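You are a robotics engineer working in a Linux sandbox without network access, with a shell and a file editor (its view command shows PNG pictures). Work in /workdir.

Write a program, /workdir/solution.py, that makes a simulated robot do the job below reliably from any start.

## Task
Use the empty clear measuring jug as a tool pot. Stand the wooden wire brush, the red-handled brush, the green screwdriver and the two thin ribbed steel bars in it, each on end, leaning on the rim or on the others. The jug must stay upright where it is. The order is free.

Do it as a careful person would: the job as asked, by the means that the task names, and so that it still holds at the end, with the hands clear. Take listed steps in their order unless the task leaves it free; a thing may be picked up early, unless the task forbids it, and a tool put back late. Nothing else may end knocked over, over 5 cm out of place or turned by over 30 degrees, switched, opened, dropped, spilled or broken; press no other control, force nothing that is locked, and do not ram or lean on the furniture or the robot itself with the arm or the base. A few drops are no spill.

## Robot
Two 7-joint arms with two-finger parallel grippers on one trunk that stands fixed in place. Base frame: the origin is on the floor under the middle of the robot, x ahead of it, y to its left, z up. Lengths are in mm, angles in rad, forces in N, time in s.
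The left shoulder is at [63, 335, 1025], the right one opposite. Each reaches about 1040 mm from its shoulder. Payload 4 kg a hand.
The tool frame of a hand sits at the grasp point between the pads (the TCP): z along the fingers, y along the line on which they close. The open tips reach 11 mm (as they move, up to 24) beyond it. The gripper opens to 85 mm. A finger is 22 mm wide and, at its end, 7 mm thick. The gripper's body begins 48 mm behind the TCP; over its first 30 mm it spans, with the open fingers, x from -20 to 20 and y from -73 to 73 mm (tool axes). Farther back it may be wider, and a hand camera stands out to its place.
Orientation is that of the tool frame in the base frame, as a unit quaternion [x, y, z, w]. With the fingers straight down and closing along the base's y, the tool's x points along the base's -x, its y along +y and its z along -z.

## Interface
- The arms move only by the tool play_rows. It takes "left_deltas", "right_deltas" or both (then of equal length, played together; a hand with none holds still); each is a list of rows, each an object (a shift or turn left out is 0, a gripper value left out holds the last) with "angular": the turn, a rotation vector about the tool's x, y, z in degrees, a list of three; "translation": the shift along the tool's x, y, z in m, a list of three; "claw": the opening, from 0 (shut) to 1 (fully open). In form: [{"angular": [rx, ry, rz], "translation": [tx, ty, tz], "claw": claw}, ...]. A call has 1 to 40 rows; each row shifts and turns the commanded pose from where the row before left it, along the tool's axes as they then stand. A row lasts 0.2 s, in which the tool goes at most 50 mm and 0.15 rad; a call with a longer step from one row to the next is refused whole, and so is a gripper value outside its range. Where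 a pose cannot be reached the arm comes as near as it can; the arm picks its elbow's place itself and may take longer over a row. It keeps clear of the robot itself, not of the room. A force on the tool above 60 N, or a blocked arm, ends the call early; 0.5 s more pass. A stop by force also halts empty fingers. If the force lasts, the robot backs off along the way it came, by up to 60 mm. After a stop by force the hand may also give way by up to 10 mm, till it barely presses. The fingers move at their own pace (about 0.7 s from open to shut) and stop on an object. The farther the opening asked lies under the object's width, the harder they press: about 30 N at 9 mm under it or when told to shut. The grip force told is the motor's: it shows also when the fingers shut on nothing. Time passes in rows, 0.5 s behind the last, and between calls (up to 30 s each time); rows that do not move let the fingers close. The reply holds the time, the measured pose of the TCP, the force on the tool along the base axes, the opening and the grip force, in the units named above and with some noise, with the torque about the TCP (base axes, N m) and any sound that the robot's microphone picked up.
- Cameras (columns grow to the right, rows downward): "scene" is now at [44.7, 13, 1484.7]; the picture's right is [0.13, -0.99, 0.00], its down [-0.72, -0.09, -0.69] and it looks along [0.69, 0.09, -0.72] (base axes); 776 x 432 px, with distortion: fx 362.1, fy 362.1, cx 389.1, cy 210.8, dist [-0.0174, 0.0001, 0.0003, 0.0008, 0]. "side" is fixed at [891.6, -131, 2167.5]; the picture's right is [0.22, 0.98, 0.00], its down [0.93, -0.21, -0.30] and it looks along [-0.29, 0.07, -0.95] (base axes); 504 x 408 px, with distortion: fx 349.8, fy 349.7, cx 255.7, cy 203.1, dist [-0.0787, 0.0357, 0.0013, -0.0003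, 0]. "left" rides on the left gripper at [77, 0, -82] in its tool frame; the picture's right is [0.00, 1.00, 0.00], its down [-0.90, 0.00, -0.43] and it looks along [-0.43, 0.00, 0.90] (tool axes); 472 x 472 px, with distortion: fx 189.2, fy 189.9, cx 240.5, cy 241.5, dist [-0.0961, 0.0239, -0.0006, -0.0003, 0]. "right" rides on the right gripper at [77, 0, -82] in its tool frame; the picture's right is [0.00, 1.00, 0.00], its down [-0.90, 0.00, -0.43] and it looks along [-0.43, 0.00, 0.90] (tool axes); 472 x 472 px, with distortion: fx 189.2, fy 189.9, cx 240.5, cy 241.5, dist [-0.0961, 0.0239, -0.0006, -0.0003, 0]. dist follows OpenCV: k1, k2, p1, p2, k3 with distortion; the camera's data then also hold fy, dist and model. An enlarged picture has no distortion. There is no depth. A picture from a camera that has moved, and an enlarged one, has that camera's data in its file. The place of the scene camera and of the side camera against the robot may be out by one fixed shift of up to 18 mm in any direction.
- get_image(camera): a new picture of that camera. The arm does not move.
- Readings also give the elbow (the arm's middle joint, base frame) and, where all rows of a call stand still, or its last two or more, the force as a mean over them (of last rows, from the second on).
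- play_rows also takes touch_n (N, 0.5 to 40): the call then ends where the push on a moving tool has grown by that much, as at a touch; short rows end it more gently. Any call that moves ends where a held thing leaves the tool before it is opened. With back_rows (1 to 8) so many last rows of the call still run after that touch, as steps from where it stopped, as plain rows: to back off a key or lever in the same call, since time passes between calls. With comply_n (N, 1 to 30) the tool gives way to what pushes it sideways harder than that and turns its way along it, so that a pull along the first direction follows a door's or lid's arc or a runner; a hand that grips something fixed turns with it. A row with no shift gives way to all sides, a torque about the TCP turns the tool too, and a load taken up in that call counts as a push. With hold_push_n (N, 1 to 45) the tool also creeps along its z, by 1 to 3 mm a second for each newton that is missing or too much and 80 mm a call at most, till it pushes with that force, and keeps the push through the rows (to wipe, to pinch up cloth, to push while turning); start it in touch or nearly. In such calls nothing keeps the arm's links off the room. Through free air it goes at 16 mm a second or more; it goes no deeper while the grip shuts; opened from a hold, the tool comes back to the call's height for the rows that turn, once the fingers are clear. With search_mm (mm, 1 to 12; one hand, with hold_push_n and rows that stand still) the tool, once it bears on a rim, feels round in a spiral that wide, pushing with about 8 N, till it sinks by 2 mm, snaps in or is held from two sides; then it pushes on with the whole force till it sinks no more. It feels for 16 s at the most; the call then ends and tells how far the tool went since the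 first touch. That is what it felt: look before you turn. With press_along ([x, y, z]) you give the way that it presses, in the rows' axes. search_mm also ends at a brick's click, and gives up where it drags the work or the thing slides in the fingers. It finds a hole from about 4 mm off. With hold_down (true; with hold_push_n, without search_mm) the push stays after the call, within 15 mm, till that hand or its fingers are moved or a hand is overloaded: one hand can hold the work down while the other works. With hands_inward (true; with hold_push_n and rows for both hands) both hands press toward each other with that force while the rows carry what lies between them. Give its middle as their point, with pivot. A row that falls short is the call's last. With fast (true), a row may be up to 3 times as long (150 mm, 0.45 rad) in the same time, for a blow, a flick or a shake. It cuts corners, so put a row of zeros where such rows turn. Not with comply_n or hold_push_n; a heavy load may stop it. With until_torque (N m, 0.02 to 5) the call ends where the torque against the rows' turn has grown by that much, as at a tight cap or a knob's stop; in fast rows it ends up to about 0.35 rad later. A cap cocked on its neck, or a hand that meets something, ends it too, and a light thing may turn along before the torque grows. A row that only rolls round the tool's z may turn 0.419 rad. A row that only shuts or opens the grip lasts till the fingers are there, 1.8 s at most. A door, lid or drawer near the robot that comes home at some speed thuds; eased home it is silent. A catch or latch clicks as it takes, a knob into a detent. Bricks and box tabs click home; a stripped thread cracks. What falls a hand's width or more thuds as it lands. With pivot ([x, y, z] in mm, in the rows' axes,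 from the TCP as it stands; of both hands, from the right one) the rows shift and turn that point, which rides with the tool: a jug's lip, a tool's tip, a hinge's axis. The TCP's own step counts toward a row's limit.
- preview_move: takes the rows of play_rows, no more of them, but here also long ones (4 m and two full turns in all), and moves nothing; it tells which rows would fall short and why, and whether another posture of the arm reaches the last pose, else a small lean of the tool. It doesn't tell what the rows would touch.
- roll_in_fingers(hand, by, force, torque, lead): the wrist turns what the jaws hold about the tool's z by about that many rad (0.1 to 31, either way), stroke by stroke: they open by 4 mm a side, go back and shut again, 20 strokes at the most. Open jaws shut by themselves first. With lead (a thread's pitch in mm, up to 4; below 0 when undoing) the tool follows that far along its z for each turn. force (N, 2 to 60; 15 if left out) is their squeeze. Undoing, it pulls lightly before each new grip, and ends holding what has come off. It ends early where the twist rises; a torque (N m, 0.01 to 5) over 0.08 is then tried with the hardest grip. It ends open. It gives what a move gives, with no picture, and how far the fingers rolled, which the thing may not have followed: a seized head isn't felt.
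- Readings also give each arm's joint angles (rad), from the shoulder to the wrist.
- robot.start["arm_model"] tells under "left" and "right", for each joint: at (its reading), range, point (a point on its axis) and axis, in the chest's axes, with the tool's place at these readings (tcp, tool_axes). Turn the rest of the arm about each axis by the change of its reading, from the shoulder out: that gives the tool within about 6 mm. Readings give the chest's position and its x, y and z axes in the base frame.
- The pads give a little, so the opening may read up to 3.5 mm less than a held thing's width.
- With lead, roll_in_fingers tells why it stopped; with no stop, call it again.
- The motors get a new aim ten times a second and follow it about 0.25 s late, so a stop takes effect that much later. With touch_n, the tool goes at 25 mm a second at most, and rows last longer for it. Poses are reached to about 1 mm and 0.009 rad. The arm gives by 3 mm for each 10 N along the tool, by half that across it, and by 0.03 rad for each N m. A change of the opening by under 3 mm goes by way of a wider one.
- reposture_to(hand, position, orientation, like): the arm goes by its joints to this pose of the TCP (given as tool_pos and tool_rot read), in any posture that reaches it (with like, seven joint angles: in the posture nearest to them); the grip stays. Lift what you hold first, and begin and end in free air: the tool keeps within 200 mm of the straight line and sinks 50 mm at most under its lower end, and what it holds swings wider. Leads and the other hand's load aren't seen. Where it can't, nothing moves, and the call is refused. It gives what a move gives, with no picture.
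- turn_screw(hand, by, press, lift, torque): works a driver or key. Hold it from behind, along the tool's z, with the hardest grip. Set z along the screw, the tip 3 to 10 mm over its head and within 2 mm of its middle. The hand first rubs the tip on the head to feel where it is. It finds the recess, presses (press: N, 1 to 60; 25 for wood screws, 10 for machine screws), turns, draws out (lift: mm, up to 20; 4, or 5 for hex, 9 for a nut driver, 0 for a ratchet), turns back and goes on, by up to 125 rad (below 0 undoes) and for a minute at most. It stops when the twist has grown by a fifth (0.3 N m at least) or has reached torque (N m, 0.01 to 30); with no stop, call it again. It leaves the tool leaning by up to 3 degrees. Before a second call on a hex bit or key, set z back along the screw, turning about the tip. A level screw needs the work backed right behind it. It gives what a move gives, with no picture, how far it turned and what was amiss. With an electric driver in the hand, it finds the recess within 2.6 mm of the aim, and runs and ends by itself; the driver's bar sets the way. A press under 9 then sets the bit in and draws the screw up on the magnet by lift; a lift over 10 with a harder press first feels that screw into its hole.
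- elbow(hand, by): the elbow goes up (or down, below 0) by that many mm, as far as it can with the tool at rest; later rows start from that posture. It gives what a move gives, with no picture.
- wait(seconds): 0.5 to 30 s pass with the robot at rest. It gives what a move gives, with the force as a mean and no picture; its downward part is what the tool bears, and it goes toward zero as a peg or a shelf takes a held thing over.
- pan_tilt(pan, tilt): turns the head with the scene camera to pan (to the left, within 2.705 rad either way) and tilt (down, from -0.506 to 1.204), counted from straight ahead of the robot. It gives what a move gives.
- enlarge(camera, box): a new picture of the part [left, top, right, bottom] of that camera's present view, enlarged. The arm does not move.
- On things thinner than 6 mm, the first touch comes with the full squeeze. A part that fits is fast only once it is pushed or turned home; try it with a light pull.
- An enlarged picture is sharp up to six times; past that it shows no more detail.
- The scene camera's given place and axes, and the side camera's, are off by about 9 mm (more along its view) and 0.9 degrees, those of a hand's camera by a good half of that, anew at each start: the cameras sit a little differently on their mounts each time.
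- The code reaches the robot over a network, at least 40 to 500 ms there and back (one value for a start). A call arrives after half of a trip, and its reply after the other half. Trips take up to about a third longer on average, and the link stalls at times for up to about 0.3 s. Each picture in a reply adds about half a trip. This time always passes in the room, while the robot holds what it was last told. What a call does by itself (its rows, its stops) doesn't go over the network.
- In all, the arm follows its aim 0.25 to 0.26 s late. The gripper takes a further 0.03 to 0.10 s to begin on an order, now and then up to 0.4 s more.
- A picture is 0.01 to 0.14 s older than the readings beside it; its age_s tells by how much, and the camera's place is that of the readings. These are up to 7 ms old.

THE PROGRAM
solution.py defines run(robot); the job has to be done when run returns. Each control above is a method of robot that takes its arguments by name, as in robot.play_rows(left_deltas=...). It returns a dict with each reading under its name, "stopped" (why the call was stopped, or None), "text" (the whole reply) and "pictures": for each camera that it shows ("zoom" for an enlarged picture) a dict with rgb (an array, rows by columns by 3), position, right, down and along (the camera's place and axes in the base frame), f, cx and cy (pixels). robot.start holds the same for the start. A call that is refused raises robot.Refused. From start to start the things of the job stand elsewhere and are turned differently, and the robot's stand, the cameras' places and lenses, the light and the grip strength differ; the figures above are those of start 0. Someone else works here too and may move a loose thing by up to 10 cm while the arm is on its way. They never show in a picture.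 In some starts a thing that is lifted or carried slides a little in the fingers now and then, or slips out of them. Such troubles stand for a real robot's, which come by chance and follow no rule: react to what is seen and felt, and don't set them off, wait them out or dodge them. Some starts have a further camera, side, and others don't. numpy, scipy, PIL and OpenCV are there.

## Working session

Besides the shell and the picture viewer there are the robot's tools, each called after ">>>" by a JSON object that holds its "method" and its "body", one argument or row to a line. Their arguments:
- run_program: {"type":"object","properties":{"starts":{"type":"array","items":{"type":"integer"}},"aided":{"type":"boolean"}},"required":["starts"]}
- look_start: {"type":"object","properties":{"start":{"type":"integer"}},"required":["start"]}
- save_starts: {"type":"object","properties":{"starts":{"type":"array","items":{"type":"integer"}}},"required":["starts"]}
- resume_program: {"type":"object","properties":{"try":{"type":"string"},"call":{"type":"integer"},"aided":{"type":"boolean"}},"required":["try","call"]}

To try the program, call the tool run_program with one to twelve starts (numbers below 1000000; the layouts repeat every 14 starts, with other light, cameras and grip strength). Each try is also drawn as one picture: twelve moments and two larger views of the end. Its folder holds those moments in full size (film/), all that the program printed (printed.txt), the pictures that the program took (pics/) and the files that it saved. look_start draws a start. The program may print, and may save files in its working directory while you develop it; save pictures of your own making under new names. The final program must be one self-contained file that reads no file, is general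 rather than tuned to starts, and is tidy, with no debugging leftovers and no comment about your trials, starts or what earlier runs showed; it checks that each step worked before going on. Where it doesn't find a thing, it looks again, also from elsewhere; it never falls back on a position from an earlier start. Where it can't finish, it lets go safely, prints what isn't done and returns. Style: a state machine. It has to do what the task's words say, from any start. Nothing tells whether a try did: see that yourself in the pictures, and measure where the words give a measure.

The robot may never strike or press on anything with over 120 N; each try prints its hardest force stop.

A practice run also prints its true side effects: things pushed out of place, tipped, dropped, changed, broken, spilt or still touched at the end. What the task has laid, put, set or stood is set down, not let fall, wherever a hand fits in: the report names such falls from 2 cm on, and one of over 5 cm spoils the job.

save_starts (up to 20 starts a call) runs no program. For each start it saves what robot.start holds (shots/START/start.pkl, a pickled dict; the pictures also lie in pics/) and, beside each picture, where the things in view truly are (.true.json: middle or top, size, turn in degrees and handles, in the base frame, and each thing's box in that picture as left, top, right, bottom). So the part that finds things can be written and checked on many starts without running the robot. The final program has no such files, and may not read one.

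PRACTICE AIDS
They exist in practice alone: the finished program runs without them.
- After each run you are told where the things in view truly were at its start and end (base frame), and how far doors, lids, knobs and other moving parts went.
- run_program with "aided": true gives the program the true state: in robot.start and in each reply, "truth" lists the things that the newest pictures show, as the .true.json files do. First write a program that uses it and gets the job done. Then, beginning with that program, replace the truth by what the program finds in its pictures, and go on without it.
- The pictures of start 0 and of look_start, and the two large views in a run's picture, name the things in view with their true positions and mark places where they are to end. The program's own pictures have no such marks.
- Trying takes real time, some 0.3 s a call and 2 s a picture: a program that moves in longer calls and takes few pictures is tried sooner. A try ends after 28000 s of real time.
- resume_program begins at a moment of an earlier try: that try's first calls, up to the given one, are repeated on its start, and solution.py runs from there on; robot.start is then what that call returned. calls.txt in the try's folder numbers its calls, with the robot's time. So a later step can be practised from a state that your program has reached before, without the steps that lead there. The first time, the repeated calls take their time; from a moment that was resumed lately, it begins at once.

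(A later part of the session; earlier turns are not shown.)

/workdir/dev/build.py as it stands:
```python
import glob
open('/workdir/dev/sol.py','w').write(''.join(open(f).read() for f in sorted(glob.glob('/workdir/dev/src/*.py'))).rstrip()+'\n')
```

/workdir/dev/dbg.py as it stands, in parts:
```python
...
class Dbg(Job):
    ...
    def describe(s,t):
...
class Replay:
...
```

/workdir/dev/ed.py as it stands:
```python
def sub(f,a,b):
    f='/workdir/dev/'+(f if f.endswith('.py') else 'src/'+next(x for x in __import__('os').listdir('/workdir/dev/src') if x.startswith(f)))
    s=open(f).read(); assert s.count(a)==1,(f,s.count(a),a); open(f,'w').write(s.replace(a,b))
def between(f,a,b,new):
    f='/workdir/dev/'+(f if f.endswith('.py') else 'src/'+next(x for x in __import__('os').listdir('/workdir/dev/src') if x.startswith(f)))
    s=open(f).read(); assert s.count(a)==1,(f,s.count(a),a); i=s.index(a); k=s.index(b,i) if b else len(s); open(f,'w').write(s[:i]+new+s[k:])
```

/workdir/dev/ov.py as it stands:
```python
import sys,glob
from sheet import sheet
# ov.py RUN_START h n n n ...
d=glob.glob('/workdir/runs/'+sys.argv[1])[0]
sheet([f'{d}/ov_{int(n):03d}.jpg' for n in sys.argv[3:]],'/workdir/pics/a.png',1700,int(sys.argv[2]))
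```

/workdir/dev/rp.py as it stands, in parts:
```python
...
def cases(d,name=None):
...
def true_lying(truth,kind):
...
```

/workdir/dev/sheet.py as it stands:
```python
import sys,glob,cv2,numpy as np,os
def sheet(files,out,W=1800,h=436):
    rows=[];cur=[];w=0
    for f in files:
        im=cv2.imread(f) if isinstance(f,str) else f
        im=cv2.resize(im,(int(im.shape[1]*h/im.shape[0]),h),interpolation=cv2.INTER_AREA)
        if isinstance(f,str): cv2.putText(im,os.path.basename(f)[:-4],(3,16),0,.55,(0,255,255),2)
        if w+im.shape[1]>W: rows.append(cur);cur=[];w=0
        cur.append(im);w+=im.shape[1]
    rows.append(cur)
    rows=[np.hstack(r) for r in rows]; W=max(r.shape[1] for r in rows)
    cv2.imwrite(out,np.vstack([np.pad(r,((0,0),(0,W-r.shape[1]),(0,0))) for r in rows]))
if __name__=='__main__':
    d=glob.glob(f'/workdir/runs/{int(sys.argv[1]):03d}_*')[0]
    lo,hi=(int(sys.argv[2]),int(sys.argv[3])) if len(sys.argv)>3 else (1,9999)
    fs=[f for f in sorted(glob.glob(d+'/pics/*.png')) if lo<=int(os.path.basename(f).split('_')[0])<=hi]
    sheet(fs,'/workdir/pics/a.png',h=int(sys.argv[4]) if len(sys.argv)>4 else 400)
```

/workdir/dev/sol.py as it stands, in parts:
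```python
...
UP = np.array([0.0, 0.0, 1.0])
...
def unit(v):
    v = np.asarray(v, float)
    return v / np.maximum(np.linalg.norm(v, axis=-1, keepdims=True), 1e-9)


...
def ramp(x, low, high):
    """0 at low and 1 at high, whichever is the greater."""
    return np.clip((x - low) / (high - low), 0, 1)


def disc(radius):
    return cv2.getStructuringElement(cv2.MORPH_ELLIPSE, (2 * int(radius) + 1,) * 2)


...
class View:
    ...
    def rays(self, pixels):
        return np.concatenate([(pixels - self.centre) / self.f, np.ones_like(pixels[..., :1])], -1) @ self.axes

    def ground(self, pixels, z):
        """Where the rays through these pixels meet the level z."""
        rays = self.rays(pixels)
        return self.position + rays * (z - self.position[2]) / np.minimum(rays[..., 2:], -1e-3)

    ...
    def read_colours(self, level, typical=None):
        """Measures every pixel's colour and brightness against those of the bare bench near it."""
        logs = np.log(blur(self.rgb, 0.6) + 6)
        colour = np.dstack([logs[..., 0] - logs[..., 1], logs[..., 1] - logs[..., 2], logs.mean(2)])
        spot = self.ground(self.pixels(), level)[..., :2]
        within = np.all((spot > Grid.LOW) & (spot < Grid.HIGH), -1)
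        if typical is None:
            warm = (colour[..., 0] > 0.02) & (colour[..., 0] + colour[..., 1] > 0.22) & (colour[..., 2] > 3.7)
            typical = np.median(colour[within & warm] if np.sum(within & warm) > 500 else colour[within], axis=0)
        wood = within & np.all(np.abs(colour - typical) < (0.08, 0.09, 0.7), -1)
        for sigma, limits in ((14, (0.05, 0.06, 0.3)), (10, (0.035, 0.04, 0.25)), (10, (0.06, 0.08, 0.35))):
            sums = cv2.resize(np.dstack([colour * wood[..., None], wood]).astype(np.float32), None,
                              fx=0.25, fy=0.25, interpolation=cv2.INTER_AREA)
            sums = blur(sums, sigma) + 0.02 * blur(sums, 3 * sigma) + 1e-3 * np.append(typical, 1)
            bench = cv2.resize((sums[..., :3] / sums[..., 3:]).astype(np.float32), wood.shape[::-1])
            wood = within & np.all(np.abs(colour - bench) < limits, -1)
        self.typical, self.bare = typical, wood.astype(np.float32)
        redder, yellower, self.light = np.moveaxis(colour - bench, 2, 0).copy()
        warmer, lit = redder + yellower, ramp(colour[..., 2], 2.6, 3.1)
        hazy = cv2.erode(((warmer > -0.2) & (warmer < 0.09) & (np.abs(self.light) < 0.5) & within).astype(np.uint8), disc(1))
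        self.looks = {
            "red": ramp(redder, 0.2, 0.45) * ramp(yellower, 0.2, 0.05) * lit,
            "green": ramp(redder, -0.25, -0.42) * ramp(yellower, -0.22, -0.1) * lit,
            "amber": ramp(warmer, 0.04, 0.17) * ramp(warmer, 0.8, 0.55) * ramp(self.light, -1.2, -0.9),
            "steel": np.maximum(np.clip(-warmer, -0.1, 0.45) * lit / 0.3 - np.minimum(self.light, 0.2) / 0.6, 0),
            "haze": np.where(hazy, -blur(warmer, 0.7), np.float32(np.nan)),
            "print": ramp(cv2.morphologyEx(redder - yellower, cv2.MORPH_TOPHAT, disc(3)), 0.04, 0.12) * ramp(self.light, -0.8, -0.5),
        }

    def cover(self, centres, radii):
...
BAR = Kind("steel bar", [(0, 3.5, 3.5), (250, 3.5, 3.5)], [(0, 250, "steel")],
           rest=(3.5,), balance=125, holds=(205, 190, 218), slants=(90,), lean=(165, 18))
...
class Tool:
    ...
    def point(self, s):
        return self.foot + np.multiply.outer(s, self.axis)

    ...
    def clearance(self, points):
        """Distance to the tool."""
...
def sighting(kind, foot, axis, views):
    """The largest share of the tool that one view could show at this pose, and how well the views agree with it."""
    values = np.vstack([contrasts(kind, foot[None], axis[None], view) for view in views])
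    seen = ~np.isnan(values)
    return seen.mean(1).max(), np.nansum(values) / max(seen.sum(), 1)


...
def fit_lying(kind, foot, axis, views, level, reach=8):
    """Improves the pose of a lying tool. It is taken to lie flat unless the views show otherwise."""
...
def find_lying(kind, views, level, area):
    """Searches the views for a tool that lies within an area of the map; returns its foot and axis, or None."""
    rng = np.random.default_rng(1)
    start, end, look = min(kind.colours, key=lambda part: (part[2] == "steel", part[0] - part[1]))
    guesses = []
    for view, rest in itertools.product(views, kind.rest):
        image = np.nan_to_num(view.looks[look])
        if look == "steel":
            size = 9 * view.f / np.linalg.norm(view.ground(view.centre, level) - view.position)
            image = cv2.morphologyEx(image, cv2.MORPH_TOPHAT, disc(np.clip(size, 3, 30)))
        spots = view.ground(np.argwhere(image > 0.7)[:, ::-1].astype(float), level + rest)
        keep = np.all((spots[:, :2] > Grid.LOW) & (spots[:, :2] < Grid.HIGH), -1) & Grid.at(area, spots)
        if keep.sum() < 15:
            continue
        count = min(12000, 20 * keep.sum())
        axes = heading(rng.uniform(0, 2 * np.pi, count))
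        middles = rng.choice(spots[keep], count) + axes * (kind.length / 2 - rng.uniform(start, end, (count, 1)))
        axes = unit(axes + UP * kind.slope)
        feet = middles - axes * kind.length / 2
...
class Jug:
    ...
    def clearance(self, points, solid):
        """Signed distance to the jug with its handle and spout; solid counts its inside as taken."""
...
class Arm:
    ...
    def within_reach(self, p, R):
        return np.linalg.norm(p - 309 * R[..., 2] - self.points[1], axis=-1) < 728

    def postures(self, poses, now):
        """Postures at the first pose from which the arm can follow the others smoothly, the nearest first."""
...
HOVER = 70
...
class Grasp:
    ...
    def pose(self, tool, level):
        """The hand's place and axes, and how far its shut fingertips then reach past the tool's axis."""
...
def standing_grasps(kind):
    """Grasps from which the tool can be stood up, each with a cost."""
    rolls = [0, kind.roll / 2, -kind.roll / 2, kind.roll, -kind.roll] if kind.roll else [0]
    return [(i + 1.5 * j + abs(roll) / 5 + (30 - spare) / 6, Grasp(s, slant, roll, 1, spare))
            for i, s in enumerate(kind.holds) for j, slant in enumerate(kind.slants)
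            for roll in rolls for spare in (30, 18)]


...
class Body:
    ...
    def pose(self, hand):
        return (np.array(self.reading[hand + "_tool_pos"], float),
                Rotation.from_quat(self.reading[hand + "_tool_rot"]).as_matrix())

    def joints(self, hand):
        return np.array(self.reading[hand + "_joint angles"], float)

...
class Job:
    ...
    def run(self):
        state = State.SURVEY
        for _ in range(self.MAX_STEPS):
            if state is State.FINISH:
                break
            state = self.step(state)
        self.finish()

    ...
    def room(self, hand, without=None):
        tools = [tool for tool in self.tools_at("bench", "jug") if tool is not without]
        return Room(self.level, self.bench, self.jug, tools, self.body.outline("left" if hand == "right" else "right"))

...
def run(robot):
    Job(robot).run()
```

View /workdir/pics/a.png

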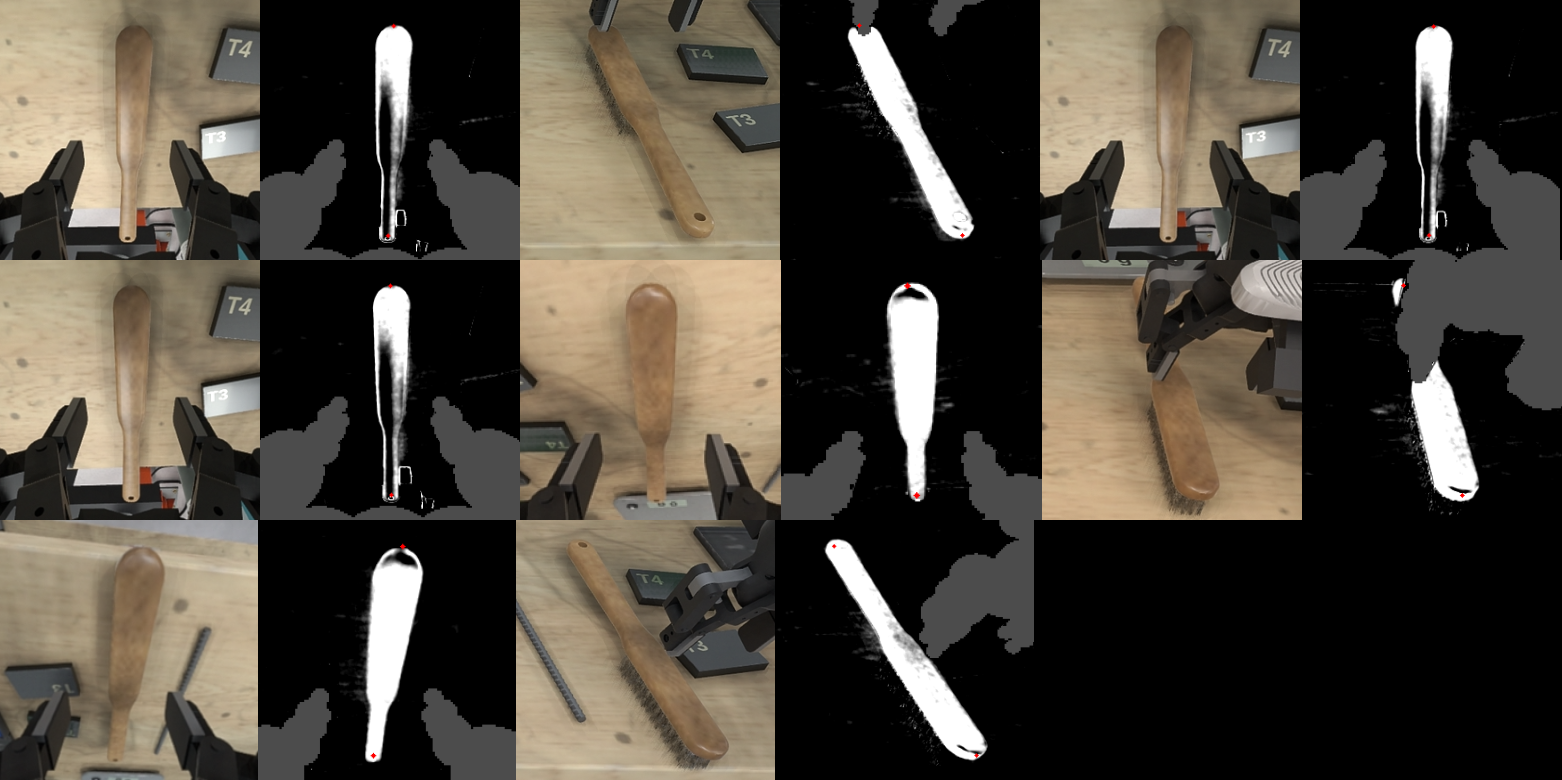

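```bash
cd /workdir/runs/011_start4; awk '/== REACH.*wire/{c++} c>=2' log.txt | grep -vE '^   [0-9]+ repo' | sed -n '10,60p' | cut -c1-150; grep -E '^  stand (green|red)' log.txt | head -3 | cut -c1-150
```

```text
   164 play1 t296.5 r p[ 666.6 -413.9  937.6] F1.5 w29.5 q[-0.2  0.6  0.   1.4 -0.1  0.9 -2.8]
   165 play8 t298.7 r p[ 665.  -414.6 1006.7] F1.5 w29.5 q[-0.1  0.6  0.1  1.2 -0.1  1.1 -2.8]
== CARRY t298.7 cpu42
  stand c27.6 foot[10.8  9.5] 11@86 az-5 pit15 q[ 0.7  0.7 -0.   0.8  1.2  0.9 -1.1]
  hold wire :hand foot[-98.6 -92.4 204.1] 11@78 err[-8.6 -0.5 -5.1] z[1108.0, 1375.0] seen0.68/0.88
  hold s 205->201 slant 74.7->76.2 same=False
  jug True val1.46 shift[0.2 0.8] err[0.1 0. ] yaw-101.0 z[900.0, 1045.0]
  stand c27.7 foot[10.8  9.5] 11@86 az-5 pit14 q[ 0.7  0.7 -0.   0.9  1.3  0.8 -1.2]
== LOWER t315.2 cpu45
  hold wire :hand foot[ 16.    9.  170.9] 11@90 err[-5.  -1.3 -9.4] z[1078.0, 1345.0] seen0.73/0.88
  hold s 201->205 slant 76.2->75.6 same=False
  jug True val1.28 shift[0.1 0.4] err[0.1 0. ] yaw-101.0 z[900.0, 1045.0]
  stand c27.6 foot[10.8  9.5] 11@86 az-5 pit14 q[ 0.7  0.7  0.   0.9  1.2  0.9 -1.1]
   180 play2 t317.6 r p[ 787.7   35.5 1277.9] F1.4 w29.5 q[ 0.7  0.7  0.   0.9  1.2  0.8 -1.1]
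   181 play2 t318.6 r p[ 787.8   35.5 1277.6] F1.8 w29.5 q[ 0.7  0.7  0.   0.9  1.2  0.8 -1.1]
   182 play40 t327.2 r p[ 786.5   32.4 1159.6] F1.4 w29.5 q[ 0.8  0.7  0.2  1.2  1.4  0.7 -1.6]
   183 play12 t330.2 r p[ 787.7   31.9 1132.5] F2.0 w29.5 q[ 0.8  0.8  0.2  1.2  1.5  0.7 -1.7] STOP stopped in row 12 (right hand): the force on the 
  hold wire :hand foot[19.1  7.2 34. ] 11@99 err[-1.9 -0.4 -5.3] z[937.0, 1204.0] seen0.81/0.58
  hold s 205->201 slant 75.6->73.1 same=False
!! The wire brush didn't reach the jug's floor.
   187 play20 t335.7 r p[ 788.5   36.5 1278.3] F2.1 w29.5 q[ 0.8  0.7  0.   0.9  1.2  0.8 -1.1]
== CARRY t335.7 cpu46
  stand c27.6 foot[10.8  9.5] 11@86 az-5 pit17 q[ 0.7  0.7 -0.   0.8  1.1  0.9 -1.1]
  hold wire :hand foot[-110.8  -93.4  202.2] 11@71 err[-8.3  0.5 -3.2] z[1103.0, 1371.0] seen0.68/0.80
  hold s 201->198 slant 73.1->76.1 same=False
  jug True val1.29 shift[0.3 0.8] err[0.1 0. ] yaw-101.0 z[900.0, 1045.0]
  stand c28.1 foot[10.8  9.5] 11@86 az-5 pit14 q[ 0.7  0.7 -0.   0.9  1.3  0.8 -1.2]
== LOWER t353.2 cpu48
  hold wire :hand foot[ 15.    8.7 172.1] 11@89 err[-5.7  0.2 -6.2] z[1077.0, 1344.0] seen0.73/0.86
  hold s 198->203 slant 76.1->75.7 same=False
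  jug True val1.13 shift[-0.1  0.6] err[0.1 0. ] yaw-101.0 z[900.0, 1045.0]
  stand c27.6 foot[10.8  9.5] 11@86 az-5 pit14 q[ 0.7  0.7 -0.   0.9  1.2  0.9 -1.1]
   202 play2 t355.6 r p[ 789.1   34.7 1274.3] F1.1 w29.5 q[ 0.7  0.7 -0.   0.9  1.3  0.9 -1.2]
   203 play2 t356.7 r p[ 787.    34.7 1276.4] F1.6 w29.5 q[ 0.7  0.7 -0.   0.9  1.3  0.9 -1.2]
   204 play40 t365.3 r p[ 789.5   30.6 1154.5] F1.0 w29.5 q[ 0.8  0.7  0.1  1.2  1.5  0.7 -1.6]
   205 play12 t368.0 r p[ 789.7   31.4 1131.1] F0.5 w29.5 q[ 0.8  0.8  0.1  1.2  1.5  0.7 -1.7] STOP stopped in row 10 (right hand): the force on the 
  hold wire :hand foot[14.3  7.1 31.8] 10@89 err[-4.4 -1.  -5.4] z[936.0, 1203.0] seen0.78/0.58
  hold s 203->202 slant 75.7->75.1 same=False
!! The wire brush didn't reach the jug's floor.
   209 play20 t373.6 r p[ 787.2   33.8 1273.4] F2.5 w29.5 q[ 0.7  0.7 -0.   0.9  1.2  0.8 -1.2]
== CARRY t373.6 cpu50
  stand c27.6 foot[10.8  9.5] 11@86 az-5 pit15 q[ 0.7  0.7 -0.   0.9  1.2  0.9 -1.1]
  hold wire :hand foot[-104.7  -94.1  202.9] 11@79 err[-8.  -0.4 -3.4] z[1104.0, 1371.0] seen0.68/0.87
  hold s 202->198 slant 75.1->76.4 same=False
  jug True val1.36 shift[0.3 0.8] err[0.1 0. ] yaw-101.0 z[900.0, 1045.0]
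  stand c28.0 foot[10.8  9.5] 11@86 az-5 pit14 q[ 0.7  0.7 -0.   0.9  1.3  0.8 -1.2]
== LOWER t391.7 cpu52
  hold wire :hand foot[ 14.3   8.8 173.9] 11@88 err[-4.7 -0.7 -4.3] z[1076.0, 1344.0] seen0.70/0.88
  hold s 198->198 slant 76.4->76.1 same=False
  jug True val1.16 shift[0.2 0.7] err[0.1 0. ] yaw-101.0 z[900.0, 1045.0]
   224 play2 t393.6 r p[ 790.    34.  1271.2] F0.8 w29.5 q[ 0.7  0.7  0.   0.9  1.3  0.8 -1.2]
  stand green:jug foot[ 5.5 -5.3  4. ] 13@-42 err[ 4.9 -0.5  0.3] z[902.0, 1106.0] true18@-43 seen1.00/0.60 sup0.89
  stand green:jug foot[ 6.6 -3.4  4. ] 13@-50 err[ 3.9 -0.5  0.4] z[902.0, 1106.0] true18@-43 seen1.00/0.46 sup0.48
  stand red-h:jug foot[-4.8 38.2  7.5] 23@-111 err[ -5.  -35.4  -1.3] z[902.0, 1120.0] true17@115 seen1.00/0.42 sup0.36
```

```bash
cd /workdir/runs/011_start4; awk '/== REACH.*wire/{c++} c>=3' log.txt | grep -vE '^   [0-9]+ repo' | sed -n '11,36p' | cut -c1-150; grep -B8 'stand red-h' log.txt | head -9 | cut -c1-60; ls ov_* | tr -d 'ov_.jpg' | sed -n '24,85p' | tr '\n' ' '
```

```text
   270 play2 t479.9 r p[ 616.3 -122.   927.2] F0.7 w58.7 q[ 0.2  0.7 -0.   1.3 -0.3  1.1 -1.7]
   272 play1 t481.3 r p[ 616.3 -122.   927.3] F0.9 w29.6 q[ 0.2  0.7 -0.   1.3 -0.3  1.1 -1.7]
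   273 play9 t483.7 r p[ 616.6 -123.  1001. ] F1.7 w29.6 q[ 0.2  0.7  0.   1.1 -0.3  1.3 -1.8]
== CARRY t483.7 cpu57
  stand c27.6 foot[10.8  9.5] 11@86 az-5 pit15 q[ 0.7  0.7 -0.   0.8  1.2  0.9 -1.1]
  hold wire :hand foot[-97.  -92.9 199.2] 10@91 err[-8.4 -0.3 -3.9] z[1101.0, 1369.0] seen0.68/0.90
  hold s 206->207 slant 74.8->74.0 same=False
  jug False val0.17 shift[-81.5  87.2] err[ 102.4 -122.8] yaw-135.0 z[866.0, 1079.0]
  stand c27.6 foot[10.8  9.5] 11@86 az-5 pit16 q[ 0.7  0.7 -0.   0.8  1.1  0.9 -1. ]
== LOWER t500.8 cpu59
  hold wire :hand foot[ 13.   11.  172.6] 10@84 err[-5.7  0.  -6.4] z[1077.0, 1345.0] seen0.70/0.93
  hold s 207->209 slant 74.0->74.4 same=False
  jug False val0.18 shift[-69.4  76.4] err[ 102.4 -122.8] yaw-135.0 z[866.0, 1079.0]
   288 play2 t502.8 r p[ 799.1   35.  1280.3] F1.3 w29.6 q[ 0.7  0.7  0.   0.8  1.1  0.9 -1. ]
   289 play40 t511.4 r p[ 798.    36.5 1160.7] F2.4 w29.6 q[ 0.8  0.8  0.2  1.1  1.3  0.7 -1.5]
   290 play12 t514.4 r p[ 798.9   36.8 1125.5] F1.1 w29.6 q[ 0.8  0.8  0.2  1.1  1.4  0.7 -1.6]
   291 play23 t519.8 r p[ 800.4   36.5 1100.6] F0.6 w29.6 q[ 0.8  0.8  0.2  1.2  1.4  0.7 -1.7] STOP stopped in row 23 (right hand): the force on the 
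  hold wire :hand foot[14.9 13.6 -6. ] 10@88 err[-5.4  0.7 -5.8] z[898.0, 1165.0] seen0.76/0.92
  hold s 209->208 slant 74.4->73.7 same=False
== RELEASE t519.8 cpu60
   295 play1 t521.7 r p[ 800.3   37.7 1100. ] F0.7 w43.8 q[ 0.8  0.8  0.2  1.2  1.4  0.7 -1.7]
   296 play12 t524.7 r p[ 732.8   42.8 1120.7] F0.4 w43.8 q[ 1.   0.7  0.2  1.4  1.5  0.7 -1.8]
== INSPECT t524.7 cpu60
  jug False val0.06 shift[-79.7  97.6] err[166.9 -66. ] yaw-144.0 z[851.0, 1046.0]
  stand green:jug foot[ 6.6 -3.4  4. ] 13@-50 err[ 199.9 -137.5   82.4] z[887.0, 957.0] true81@120 DOUBTED seen1.00/0.04 sup-0.78
  stand red-h:jug foot[-4.8 38.2  7.5] 23@-111 err[ 200.  -127.4   98.7] z[897.0, 924.0] true88@-56 DOUBTED seen1.00/0.02 sup-0.85
   116 play11 t216.5 l p[ 730.3  104.  1055.6] F0.9 w64.0 q[
== INSPECT t216.5 cpu37
   117 repo t217.9 l p[ 726.4  135.3 1095.6] F1.4 w64.0 q[-0
   118 repo t219.5 l p[ 719.7  175.1 1122.5] F1.0 w64.0 q[-0
   119 repo t220.9 l p[ 713.4  225.2 1138.3] F0.5 w64.0 q[-0
   120 repo t222.3 l p[ 708.   287.9 1151.3] F0.2 w64.0 q[-0
  jug True val2.46 shift[0.2 0.1] err[0.1 0. ] yaw-101.0 z[9
  stand green:jug foot[ 6.6 -3.4  4. ] 13@-50 err[ 3.9 -0.5 
  stand red-h:jug foot[-4.8 38.2  7.5] 23@-111 err[ -5.  -35
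087 088 100 101 102 104 105 106 112 113 114 121 122 123 129 130 138 139 157 158 170 171 172 177 178 179 184 185 186 192 193 194 199 200 201 206 207 208 214 215 216 221 222 223 227 228 229 235 236 237 242 243 244 249 250 251 253 254 265 266 278 279 
```

```bash
cd /workdir/dev; python ov.py 011_start4 300 121 122 123 184 185 186 249 250 251 253 254 265 266; cd ../runs/011_start4; grep -n -E '^   (24[5-9]|25[0-9]|26[0-9]) |LAY_D' log.txt | sed -n '2,22p' | cut -c1-110
```

```text
279:   245 play2 t429.8 r p[ 788.4   35.4 1273.5] F0.9 w29.5 q[ 0.7  0.7 -0.   0.9  1.2  0.9 -1.1]
280:   246 play2 t430.8 r p[ 788.4   34.4 1276.2] F1.4 w29.5 q[ 0.7  0.7 -0.   0.9  1.2  0.9 -1.1]
281:   247 play40 t439.4 r p[ 789.7   32.1 1158.1] F1.4 w29.5 q[ 0.8  0.7  0.1  1.2  1.4  0.7 -1.6]
282:   248 play13 t442.4 r p[ 789.6   32.  1131.9] F0.6 w29.5 q[ 0.8  0.8  0.2  1.2  1.5  0.7 -1.7] STOP stopp
286:   252 play19 t447.5 r p[ 789.5   34.2 1275.1] F2.0 w29.5 q[ 0.7  0.7  0.   0.9  1.2  0.9 -1.1]
287:== LAY_DOWN t447.5 cpu55
290:   255 repo t450.1 r p[ 802.7   -9.5 1333.4] F2.4 w29.5 q[ 0.6  0.6 -0.1  0.8  1.   0.8 -1.3] dq0.02
291:   256 repo t452.4 r p[ 659.5  -51.8 1159. ] F1.8 w29.5 q[ 0.6  0.5 -0.1  1.   0.5  1.2 -1.5] dq0.01
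292:   257 repo t454.2 r p[ 675.9 -127.  1071.6] F1.3 w29.5 q[ 0.4  0.6 -0.   1.   0.2  1.3 -1.6] dq0.01
293:   258 repo t456.2 r p[ 617.5 -114.4 1014.7] F0.9 w29.5 q[ 0.2  0.7  0.   1.1 -0.3  1.4 -1.8] dq0.00
294:   259 play16 t460.0 r p[ 619.6 -114.5  951.4] F1.1 w29.5 q[ 0.2  0.7  0.   1.2 -0.3  1.2 -1.8]
295:   260 play22 t463.0 r p[ 616.4 -115.2  939.9] F1.1 w29.5 q[ 0.2  0.7  0.   1.2 -0.3  1.2 -1.8] STOP stopp
296:   261 play1 t464.2 r p[ 616.4 -115.   940.1] F1.2 w47.9 q[ 0.2  0.7  0.   1.2 -0.3  1.2 -1.8]
297:   262 play8 t466.4 r p[ 616.6 -114.3 1009.8] F0.9 w47.9 q[ 0.2  0.7  0.   1.1 -0.3  1.3 -1.8]
300:   263 play1 t468.3 r p[ 616.5 -114.3 1009.8] F1.7 w58.7 q[ 0.2  0.7  0.   1.1 -0.3  1.3 -1.8]
301:   264 play2 t469.3 r p[ 617.2 -120.2 1002. ] F0.0 w58.7 q[ 0.2  0.7  0.   1.1 -0.3  1.3 -1.8]
306:   267 play2 t471.1 r p[ 616.2 -121.2 1000.2] F0.1 w58.7 q[ 0.2  0.6  0.   1.1 -0.3  1.3 -1.8]
307:   268 play16 t474.9 r p[ 616.  -123.9  935.8] F0.5 w58.7 q[ 0.2  0.7 -0.   1.3 -0.3  1.1 -1.7]
308:   269 play17 t478.9 r p[ 615.4 -122.7  921.7] F0.8 w58.7 q[ 0.2  0.7 -0.   1.3 -0.3  1.1 -1.7] STOP stopp
716:== LAY_DOWN t1149.7 cpu163
819:== LAY_DOWN t1277.4 cpu174
```

View /workdir/pics/a.png

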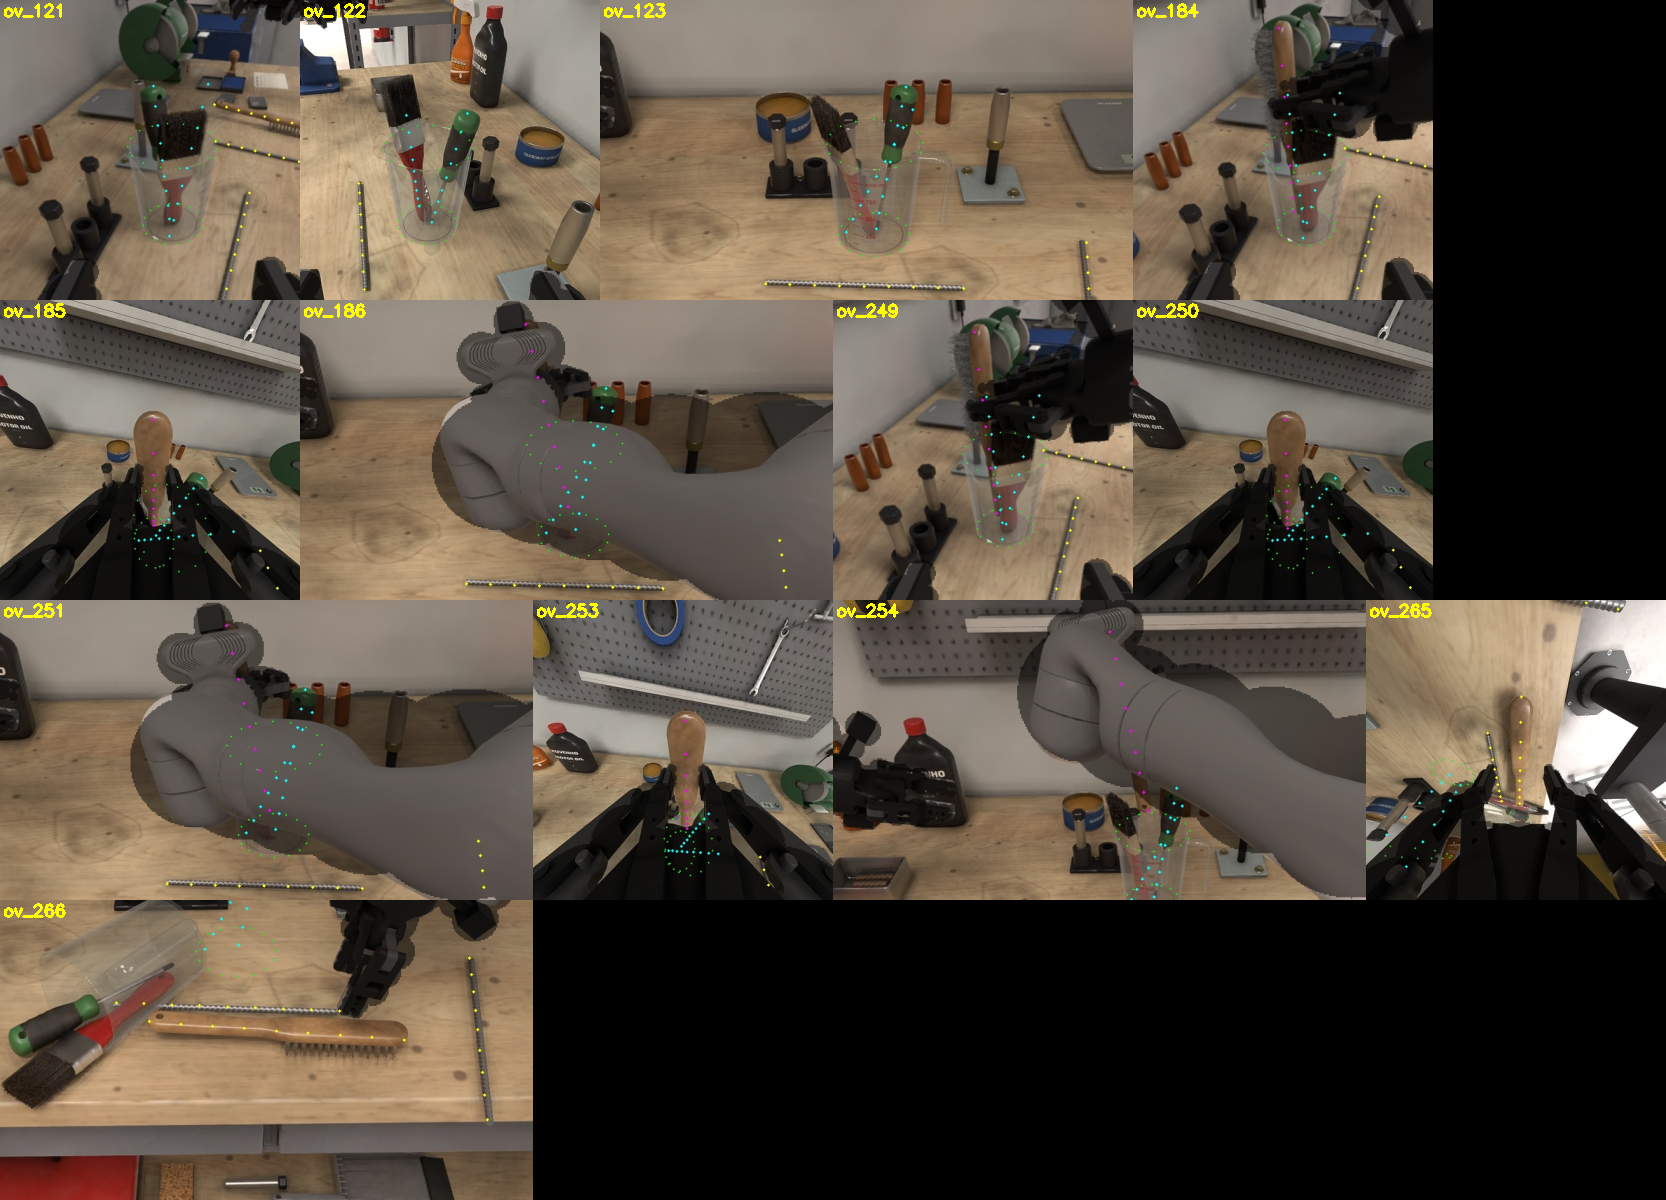

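```bash
cd /workdir/runs/011_start6; grep -n -B7 -A3 'found no way' log.txt | head -12| cut -c1-140; echo; grep -B9 -A4 'slipped' log.txt | cut -c1-170; echo; cd ../011_start8;  grep -B8 'slipped' log.txt | cut -c1-130; cd ../011_start0; echo;  grep -B14 -A4 "jug's floor" log.txt | grep -v repo| cut -c1-140
```

```text
47-   50 play2 t112.2 l p[539.3 151.6 926.8] F0.4 w63.3 q[ 0.4  0.6 -0.   1.4  0.2  1.2  1.2]
48-   52 play1 t113.8 l p[539.5 151.3 926.9] F0.6 w33.8 q[ 0.4  0.6 -0.   1.4  0.2  1.2  1.2]
49-   53 play9 t116.3 l p[540.  152.3 997.9] F1.5 w33.8 q[ 0.4  0.6 -0.1  1.3  0.2  1.4  1.3]
50-== CARRY t116.3 cpu26
51-  stand c2.4 foot[ 3.  -3.5] 14@-44 az-44 pit29 q[ 0.3  0.5  0.   1.   2.5 -0.7 -2.4]
52-   54 repo t120.0 l p[ 740.6  215.9 1100.3] F1.2 w33.8 q[ 0.4  0.5 -0.   1.3  0.7  0.8  0.4] dq0.03
53-   55 repo t123.3 l p[ 828.4  176.3 1221.4] F0.8 w33.8 q[ 0.3  0.5  0.   1.3  1.2  0.3 -0.4] dq0.03
54:   56 reposture_to REFUSED it found no way there; nothing moved
55:!! A move was cut short: it found no way there; nothing moved
56-== RECOVER t123.3 cpu26
57-   57 play3 t124.7 l p[ 829.2  176.3 1234.8] F1.0 w33.8 q[ 0.3  0.5 -0.1  1.3  1.2  0.3 -0.3]
58-== LAY_DOWN t124.7 cpu26

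   117 repo t222.9 l p[728.7 312.  995.7] F1.0 w76.5 q[ 0.   1.   0.   0.4 -0.   1.8  0.4] dq0.03
  lying red-h:bench c[713.4 320.  913.6] yaw-19 err[-3.6  1.   5.6] z[900.0, 917.0] seen1.00/0.75
== GRIP t222.9 cpu34
   120 play2 t224.7 l p[727.3 316.1 995.4] F0.8 w76.5 q[ 0.   1.   0.   0.4 -0.   1.7  0.3]
   121 play16 t228.8 l p[728.3 314.2 932.8] F1.0 w76.5 q[ 0.   1.   0.   0.6 -0.   1.5  0.3]
   122 play19 t233.1 l p[726.8 315.7 914. ] F1.1 w76.5 q[ 0.   1.   0.   0.7 -0.   1.5  0.3] STOP stopped in row 18 (left hand): the force on the tool changed by as muc
   123 play2 t234.2 l p[727.5 315.9 922.2] F0.3 w76.5 q[ 0.   1.   0.   0.7 -0.   1.5  0.3]
   125 play1 t236.3 l p[727.5 315.8 922.5] F1.0 w51.0 q[ 0.   1.   0.   0.7 -0.   1.5  0.3]
   126 play9 t239.0 l p[726.6 316.  996.2] F0.4 w0.1 q[ 0.   1.   0.   0.4 -0.   1.7  0.3] STOP stopped in row 9 (left hand): the held thing left the tool; the comman
!! The red-handled brush slipped out of the fingers.
== RECOVER t239.0 cpu34
   127 play21 t245.1 l p[ 723.4  315.8 1044.5] F0.5 w0.1 q[ 0.   1.1  1.2  0.  -1.2  2.   0.3] [left hand out of reach, approached as far as the arm can: row 14 (row 14: 
!! A move was cut short: the hand fell short
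== RECOVER t245.1 cpu34

  lying red-h:bench c[792.2 322.7 910.2] yaw167 err[3.2 0.7 2.2] z[900.0, 917.0] seen1.00/0.95
== GRIP t217.6 cpu31
   110 play2 t219.6 l p[720.2 339.  994.7] F0.7 w81.2 q[ 0.   0.7  0.2  0.9 -0.2  1.3 -2.8]
   111 play16 t223.5 l p[720.9 339.3 932.6] F0.9 w81.2 q[ 0.   0.8  0.2  1.1 -0.2  1.1 -2.8]
   112 play7 t225.6 l p[721.3 339.1 926.1] F0.4 w81.2 q[ 0.   0.8  0.2  1.1 -0.2  1.1 -2.8]
   113 play2 t226.9 l p[721.1 339.  925. ] F0.7 w81.2 q[ 0.   0.8  0.2  1.1 -0.2  1.1 -2.8]
   115 play1 t229.1 l p[721.1 338.9 925.3] F0.8 w49.9 q[ 0.   0.8  0.2  1.1 -0.2  1.1 -2.8]
   116 play8 t231.5 l p[720.5 339.3 994.7] F1.0 w0.1 q[ 0.   0.7  0.2  0.9 -0.2  1.3 -2.8] STOP stopped in row 8 (left hand): the 
!! The red-handled brush slipped out of the fingers.

== LOWER t485.5 cpu58
  hold steel:hand foot[ 19.   -9.  175.2] 26@-176 err[ 1.   1.1 -1.4] z[1076.0, 1306.0] seen0.89/0.63
  hold s 215->214 slant 87.2->86.9 same=False
  jug True val1.55 shift[-1.4  0. ] err[1.1 0.7] yaw2.0 z[900.0, 1045.0]
   260 play2 t488.0 r p[ 621.6   40.1 1267.1] F1.1 w7.6 q[ 0.2  0.5 -0.   1.6  1.2 -1.2 -0.5]
   261 play40 t496.7 r p[ 620.   39. 1147.] F0.9 w7.6 q[ 0.1  0.7 -0.   1.8  1.1 -1.3 -0.2]
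   262 play12 t499.8 r p[ 619.2   40.8 1111.5] F0.8 w7.6 q[ 0.1  0.8 -0.   1.8  1.1 -1.4 -0.1]
   263 play23 t504.4 r p[ 620.5   40.4 1092.7] F1.7 w7.6 q[ 0.1  0.8 -0.   1.8  1.1 -1.4 -0.1] STOP stopped in row 19 (right hand): the forc
  hold steel:hand foot[ -31.  -115.7   11.4] 31@114 err[-21.4 -45.7   2.3] z[904.0, 1132.0] seen0.74/0.40
  hold s 214->202 slant 86.9->118.6 same=False
!! The steel bar didn't reach the jug's floor.
   267 play23 t510.9 r p[ 623.2   39.1 1268.8] F1.4 w7.6 q[ 0.1  0.5 -0.1  1.6  1.2 -1.2 -0.5]
== CARRY t510.9 cpu59
  stand NONE
== LAY_DOWN t510.9 cpu59
```

```bash
cd /workdir/dev; cp sol.py sol011.py; cat > t_end.py <<'E'
from rp import *
for name in sys.argv[1:]:
    d='/workdir/runs/'+name
    os.makedirs('/tmp/rp',exist_ok=True); os.chdir('/tmp/rp')
    j=Dbg(Replay(d),draw=False)
    try: j.run()
    except EOFError as e: print(e)
    pickle.dump(dict(level=j.level,bench=(j.bench.field,j.bench.heights,j.bench.inset,j.bench.front,j.bench.top),jug=(j.jug.base,j.jug.handle),tools=[(t.kind.name,t.place,t.foot,t.axis,t.face) for t in j.tools]),open('/tmp/rp/end_'+name+'.pkl','wb'))
    for t in j.tools:
        print(j.describe(t),t.attempts)
        if t.kind is BAR and t.place=='bench':
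            h='right'; room=j.room(h,t); arm=j.body.arms[h]
            for way in (t,replace(t,foot=t.point(250),axis=-t.axis)):
                for c,g in standing_grasps(BAR)[::2]:
                    p,R,depth=g.pose(way,j.level)
                    print('   ',g.s,p,'depth%.1f'%depth,'gap%.0f'%g.clearance(way,p,R,room),arm.within_reach(p+UP*HOVER,R),arm.postures([(p+UP*HOVER,R),(p,R)],j.body.joints(h))[:1])
E
(python t_end.py 011_start3 > /tmp/a3.txt &  python t_end.py 011_start7 > /tmp/a7.txt; wait); cat /tmp/a3.txt /tmp/a7.txt | cut -c1-150
```

```text
The wire brush couldn't be gripped there.
The wire brush couldn't be gripped there.
The wire brush couldn't be gripped there.
Not done: not seen in the jug: steel bar.
green:jug foot[-1.2 15.1  7.6] 16@-10 err[ 2.1 -4.   2. ] z[900.0, 1107.0] true20@-18 1
red-h:jug foot[-10.4  20.    4. ] 10@96 err[-0.3  1.2 -0.5] z[902.0, 1125.0] true10@85 1
wire :jug foot[-29.7  17.5   7.3] 23@-96 err[-13.5  -5.9  -4.3] z[904.0, 1164.0] true14@-109 4
steel:bench c[ 670.1 -114.2  901.7] yaw17 err[ 2.1 -0.2 -2.3] z[900.0, 907.0] 0
    205 [746.4 -90.5 925.5] depth0.9 gap18 False []
    190 [732.1 -95.  925.5] depth0.8 gap16 False []
    218 [758.8 -86.7 925.5] depth0.9 gap22 False []
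    205 [ 593.6 -137.9  925.5] depth0.0 gap36 True [array([ 0.5,  0.7,  0.4,  1.1,  2.9, -1.4,  0.1])]
    190 [ 607.9 -133.5  925.5] depth0.1 gap36 True [array([ 0.5,  0.7,  0.4,  1. ,  2.9, -1.4,  0.1])]
    218 [ 581.2 -141.8  925.5] depth-0.1 gap36 True [array([ 0.6,  0.6,  0.4,  1.2,  2.9, -1.4,  0.1])]
steel:jug foot[46.  -4.3  4. ] 35@176 err[ 2.1 -3.8 -2. ] z[903.0, 1114.0] 1
The red-handled brush couldn't be gripped there.
The wire brush couldn't be gripped there.
The wire brush couldn't be gripped there.
The wire brush couldn't be gripped there.
The wire brush couldn't be gripped there.
The wire brush couldn't be gripped there.
The wire brush couldn't be gripped there.
The wire brush couldn't be gripped there.
The wire brush couldn't be gripped there.
The wire brush couldn't be gripped there.
Not done: not seen in the jug: wire brush, steel bar, steel bar.
green:jug foot[3.5 0.3 5.1] 16@-45 err[ 4.2 -0.9  0.7] z[901.0, 1106.0] true19@-45 1
red-h:jug foot[-5.  13.2  5. ] 14@95 err[-1.8  2.8  0.6] z[903.0, 1122.0] true12@103 2
wire :bench c[ 727.8 -363.   927.8] yaw166 err[ 5.8 -1.   7.8] z[900.0, 940.0] 9
steel:bench c[ 674.1 -230.7  902.9] yaw-169 err[ 2.1  1.3 -1.1] z[900.0, 907.0] 0
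    205 [ 595.4 -245.8  927. ] depth-0.2 gap31 True [array([-0.2,  0.7, -0.6,  1.2,  0.4,  1.4,  2.9])]
    190 [ 610.2 -243.   927. ] depth-0.2 gap34 True [array([-0.2,  0.7, -0.6,  1.1,  0.4,  1.4,  2.9])]
    218 [ 582.7 -248.3  927. ] depth-0.3 gap30 True [array([-0.2,  0.6, -0.6,  1.2,  0.4,  1.4,  2.9])]
    205 [ 752.6 -215.7  927. ] depth0.6 gap33 False []
    190 [ 737.9 -218.5  927. ] depth0.5 gap36 False []
    218 [ 765.4 -213.3  927. ] depth0.6 gap20 False []
steel:bench c[ 643.4 -105.   903.5] yaw14 err[ 2.4  2.  -0.5] z[900.0, 907.0] 0
    205 [721.  -85.6 927. ] depth0.9 gap32 False []
    190 [706.4 -89.2 927. ] depth0.9 gap34 False []
    218 [733.6 -82.4 927. ] depth0.9 gap32 False []
    205 [ 565.8 -124.4  927. ] depth0.8 gap36 True [array([ 0.3,  0.6, -0.2,  1.2,  0.1,  1.4,  2.9])]
    190 [ 580.3 -120.8  927. ] depth0.8 gap36 True [array([ 0.3,  0.7, -0.2,  1.1,  0.2,  1.4,  2.9])]
    218 [ 553.2 -127.6  927. ] depth0.8 gap36 True [array([ 0.3,  0.6, -0.2,  1.2,  0.1,  1.3,  2.9])]
```

```bash
cd /workdir/dev; python - <<'E'
from ed import *
sub('10','''            "print": ramp(cv2.morphologyEx(redder - yellower, cv2.MORPH_TOPHAT, disc(3)), 0.04, 0.12) * ramp(self.light, -0.8, -0.5),
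        }
''','''            "print": ramp(specks, 0.04, 0.12) * ramp(self.light, -0.8, -0.5),
        }
        for look, glare in (("red", 5), ("green", 4), ("amber", 9)):
            self.looks[look] = cv2.morphologyEx(self.looks[look], cv2.MORPH_CLOSE, self.patch(glare, level))

    def patch(self, radius, level):
        """A disc of pixels about as large as one of this radius on the bench in the middle of the picture."""
        ray = unit(self.rays(np.array(self.rgb.shape[1::-1]) / 2))
        return disc(np.clip(radius * self.f * max(-ray[2], 0.5) / (self.position[2] - level), 1, 30))
''')
sub('10','''        hazy = cv2.erode(((warmer > -0.2) & (warmer < 0.09) & (np.abs(self.light) < 0.5) & within).astype(np.uint8), disc(1))
''','''        hazy = (warmer > -0.2) & (warmer < 0.09) & (np.abs(self.light) < 0.5) & within
        specks = cv2.morphologyEx(redder - yellower, cv2.MORPH_TOPHAT, disc(3))
''')
sub('10','''np.where(hazy, -blur''','''np.where(cv2.erode(hazy.astype(np.uint8), disc(1)), -blur''')
sub('20','''            size = 9 * view.f / np.linalg.norm(view.ground(view.centre, level) - view.position)
            image = cv2.morphologyEx(image, cv2.MORPH_TOPHAT, disc(np.clip(size, 3, 30)))
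''','''            image = cv2.morphologyEx(image, cv2.MORPH_TOPHAT, view.patch(10, level))
''')
E
python build.py
cat > t_ly.py <<'E'
"""Lying fits from the prior against the truth, for the two-view looks over a tool."""
from rp import *
R={}
for d in sorted(glob.glob('/workdir/runs/'+sys.argv[1])):
    seen=set()
    for c in cases(d,'lying'):
        if len(c['views'])!=2: continue
        vs=None
        for t in c['tools']:
            if t.place!='bench': continue
            T=true_lying(c['truth'],t.kind)
            if not T: continue
            f,a=min(T,key=lambda x:np.linalg.norm(x[0]+x[1]*t.kind.length/2-t.point(t.kind.length/2)))
            cam=c['views'][0]; 
            key=(t.kind.name,tuple(f.round()),cam[0])
            vs=vs or c['mk']()
            if np.linalg.norm((vs[0].position-f-a*t.kind.length/2)[:2])>200 or key in seen: continue
            seen.add(key)
            ft,ax,val=fit_lying(t.kind,t.foot,t.axis,vs,c['level'])
            e=ft+ax*t.kind.length/2-f-a*t.kind.length/2; s=np.sign(ax@a)
            R.setdefault(t.kind.name,[]).append((d[-7:],c['n'],e@ax,np.cross(a,e)[2],e[2],np.degrees(np.cross(a*s,ax)[2]),*sighting(t.kind,ft,ax,vs[:1]),*sighting(t.kind,ft,ax,vs[1:])))
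for k,rows in R.items():
    A=np.array([r[2:] for r in rows]); print(k,len(A),'med',np.median(A,0).round(2).tolist(),'\n   p90abs',np.percentile(abs(A[:,:4]),90,axis=0))
    for r in rows:
        if abs(r[2])>10 or abs(r[3])>4 or max(r[7],r[9])<.7: print('    ',r[:2],np.round(r[2:],1).tolist())
E
time python t_ly.py '011_*'
```

```text
green screwdriver 14 med [0.51, 1.04, 3.54, -0.8, 1.0, 0.76, 0.95, 0.89] 
   p90abs [4.4 4.2 7.4 2.6]
     ('_start4', 813) [4.3, -51.7, 1.1, -15.5, 0.7, 0.0, 1.0, 0.0]
     ('_start6', 73) [4.3, 4.8, 7.9, -2.8, 1.0, 0.9, 0.7, 1.0]
red-handled brush 16 med [-3.24, -0.61, 2.2, 0.06, 1.0, 0.87, 0.91, 0.96] 
   p90abs [6.5 7.2 7.3 2.1]
     ('_start4', 45) [-1.4, -11.7, 1.1, -0.0, 0.0, 0.0, 0.1, 1.0]
     ('_start4', 651) [-13.1, 1.5, 11.6, -0.7, 1.0, 0.8, 0.8, 0.9]
     ('_start4', 813) [2.6, -11.4, 7.4, -2.0, 0.5, 1.0, 1.0, 0.3]
wire brush 9 med [-3.02, -0.84, -0.92, -0.15, 1.0, 0.88, 0.92, 0.79] 
   p90abs [4.9 2.8 5.3 1. ]
steel bar 14 med [-2.16, -0.26, 1.46, 0.09, 0.96, 1.0, 1.0, 1.0] 
   p90abs [4.7 3.2 1.9 1.2]
     ('_start6', 73) [-6.5, 7.7, 3.0, -2.8, 0.0, 0.0, 0.2, 1.0]
real	0m18.332s
user	0m16.841s
sys	0m1.535s
```

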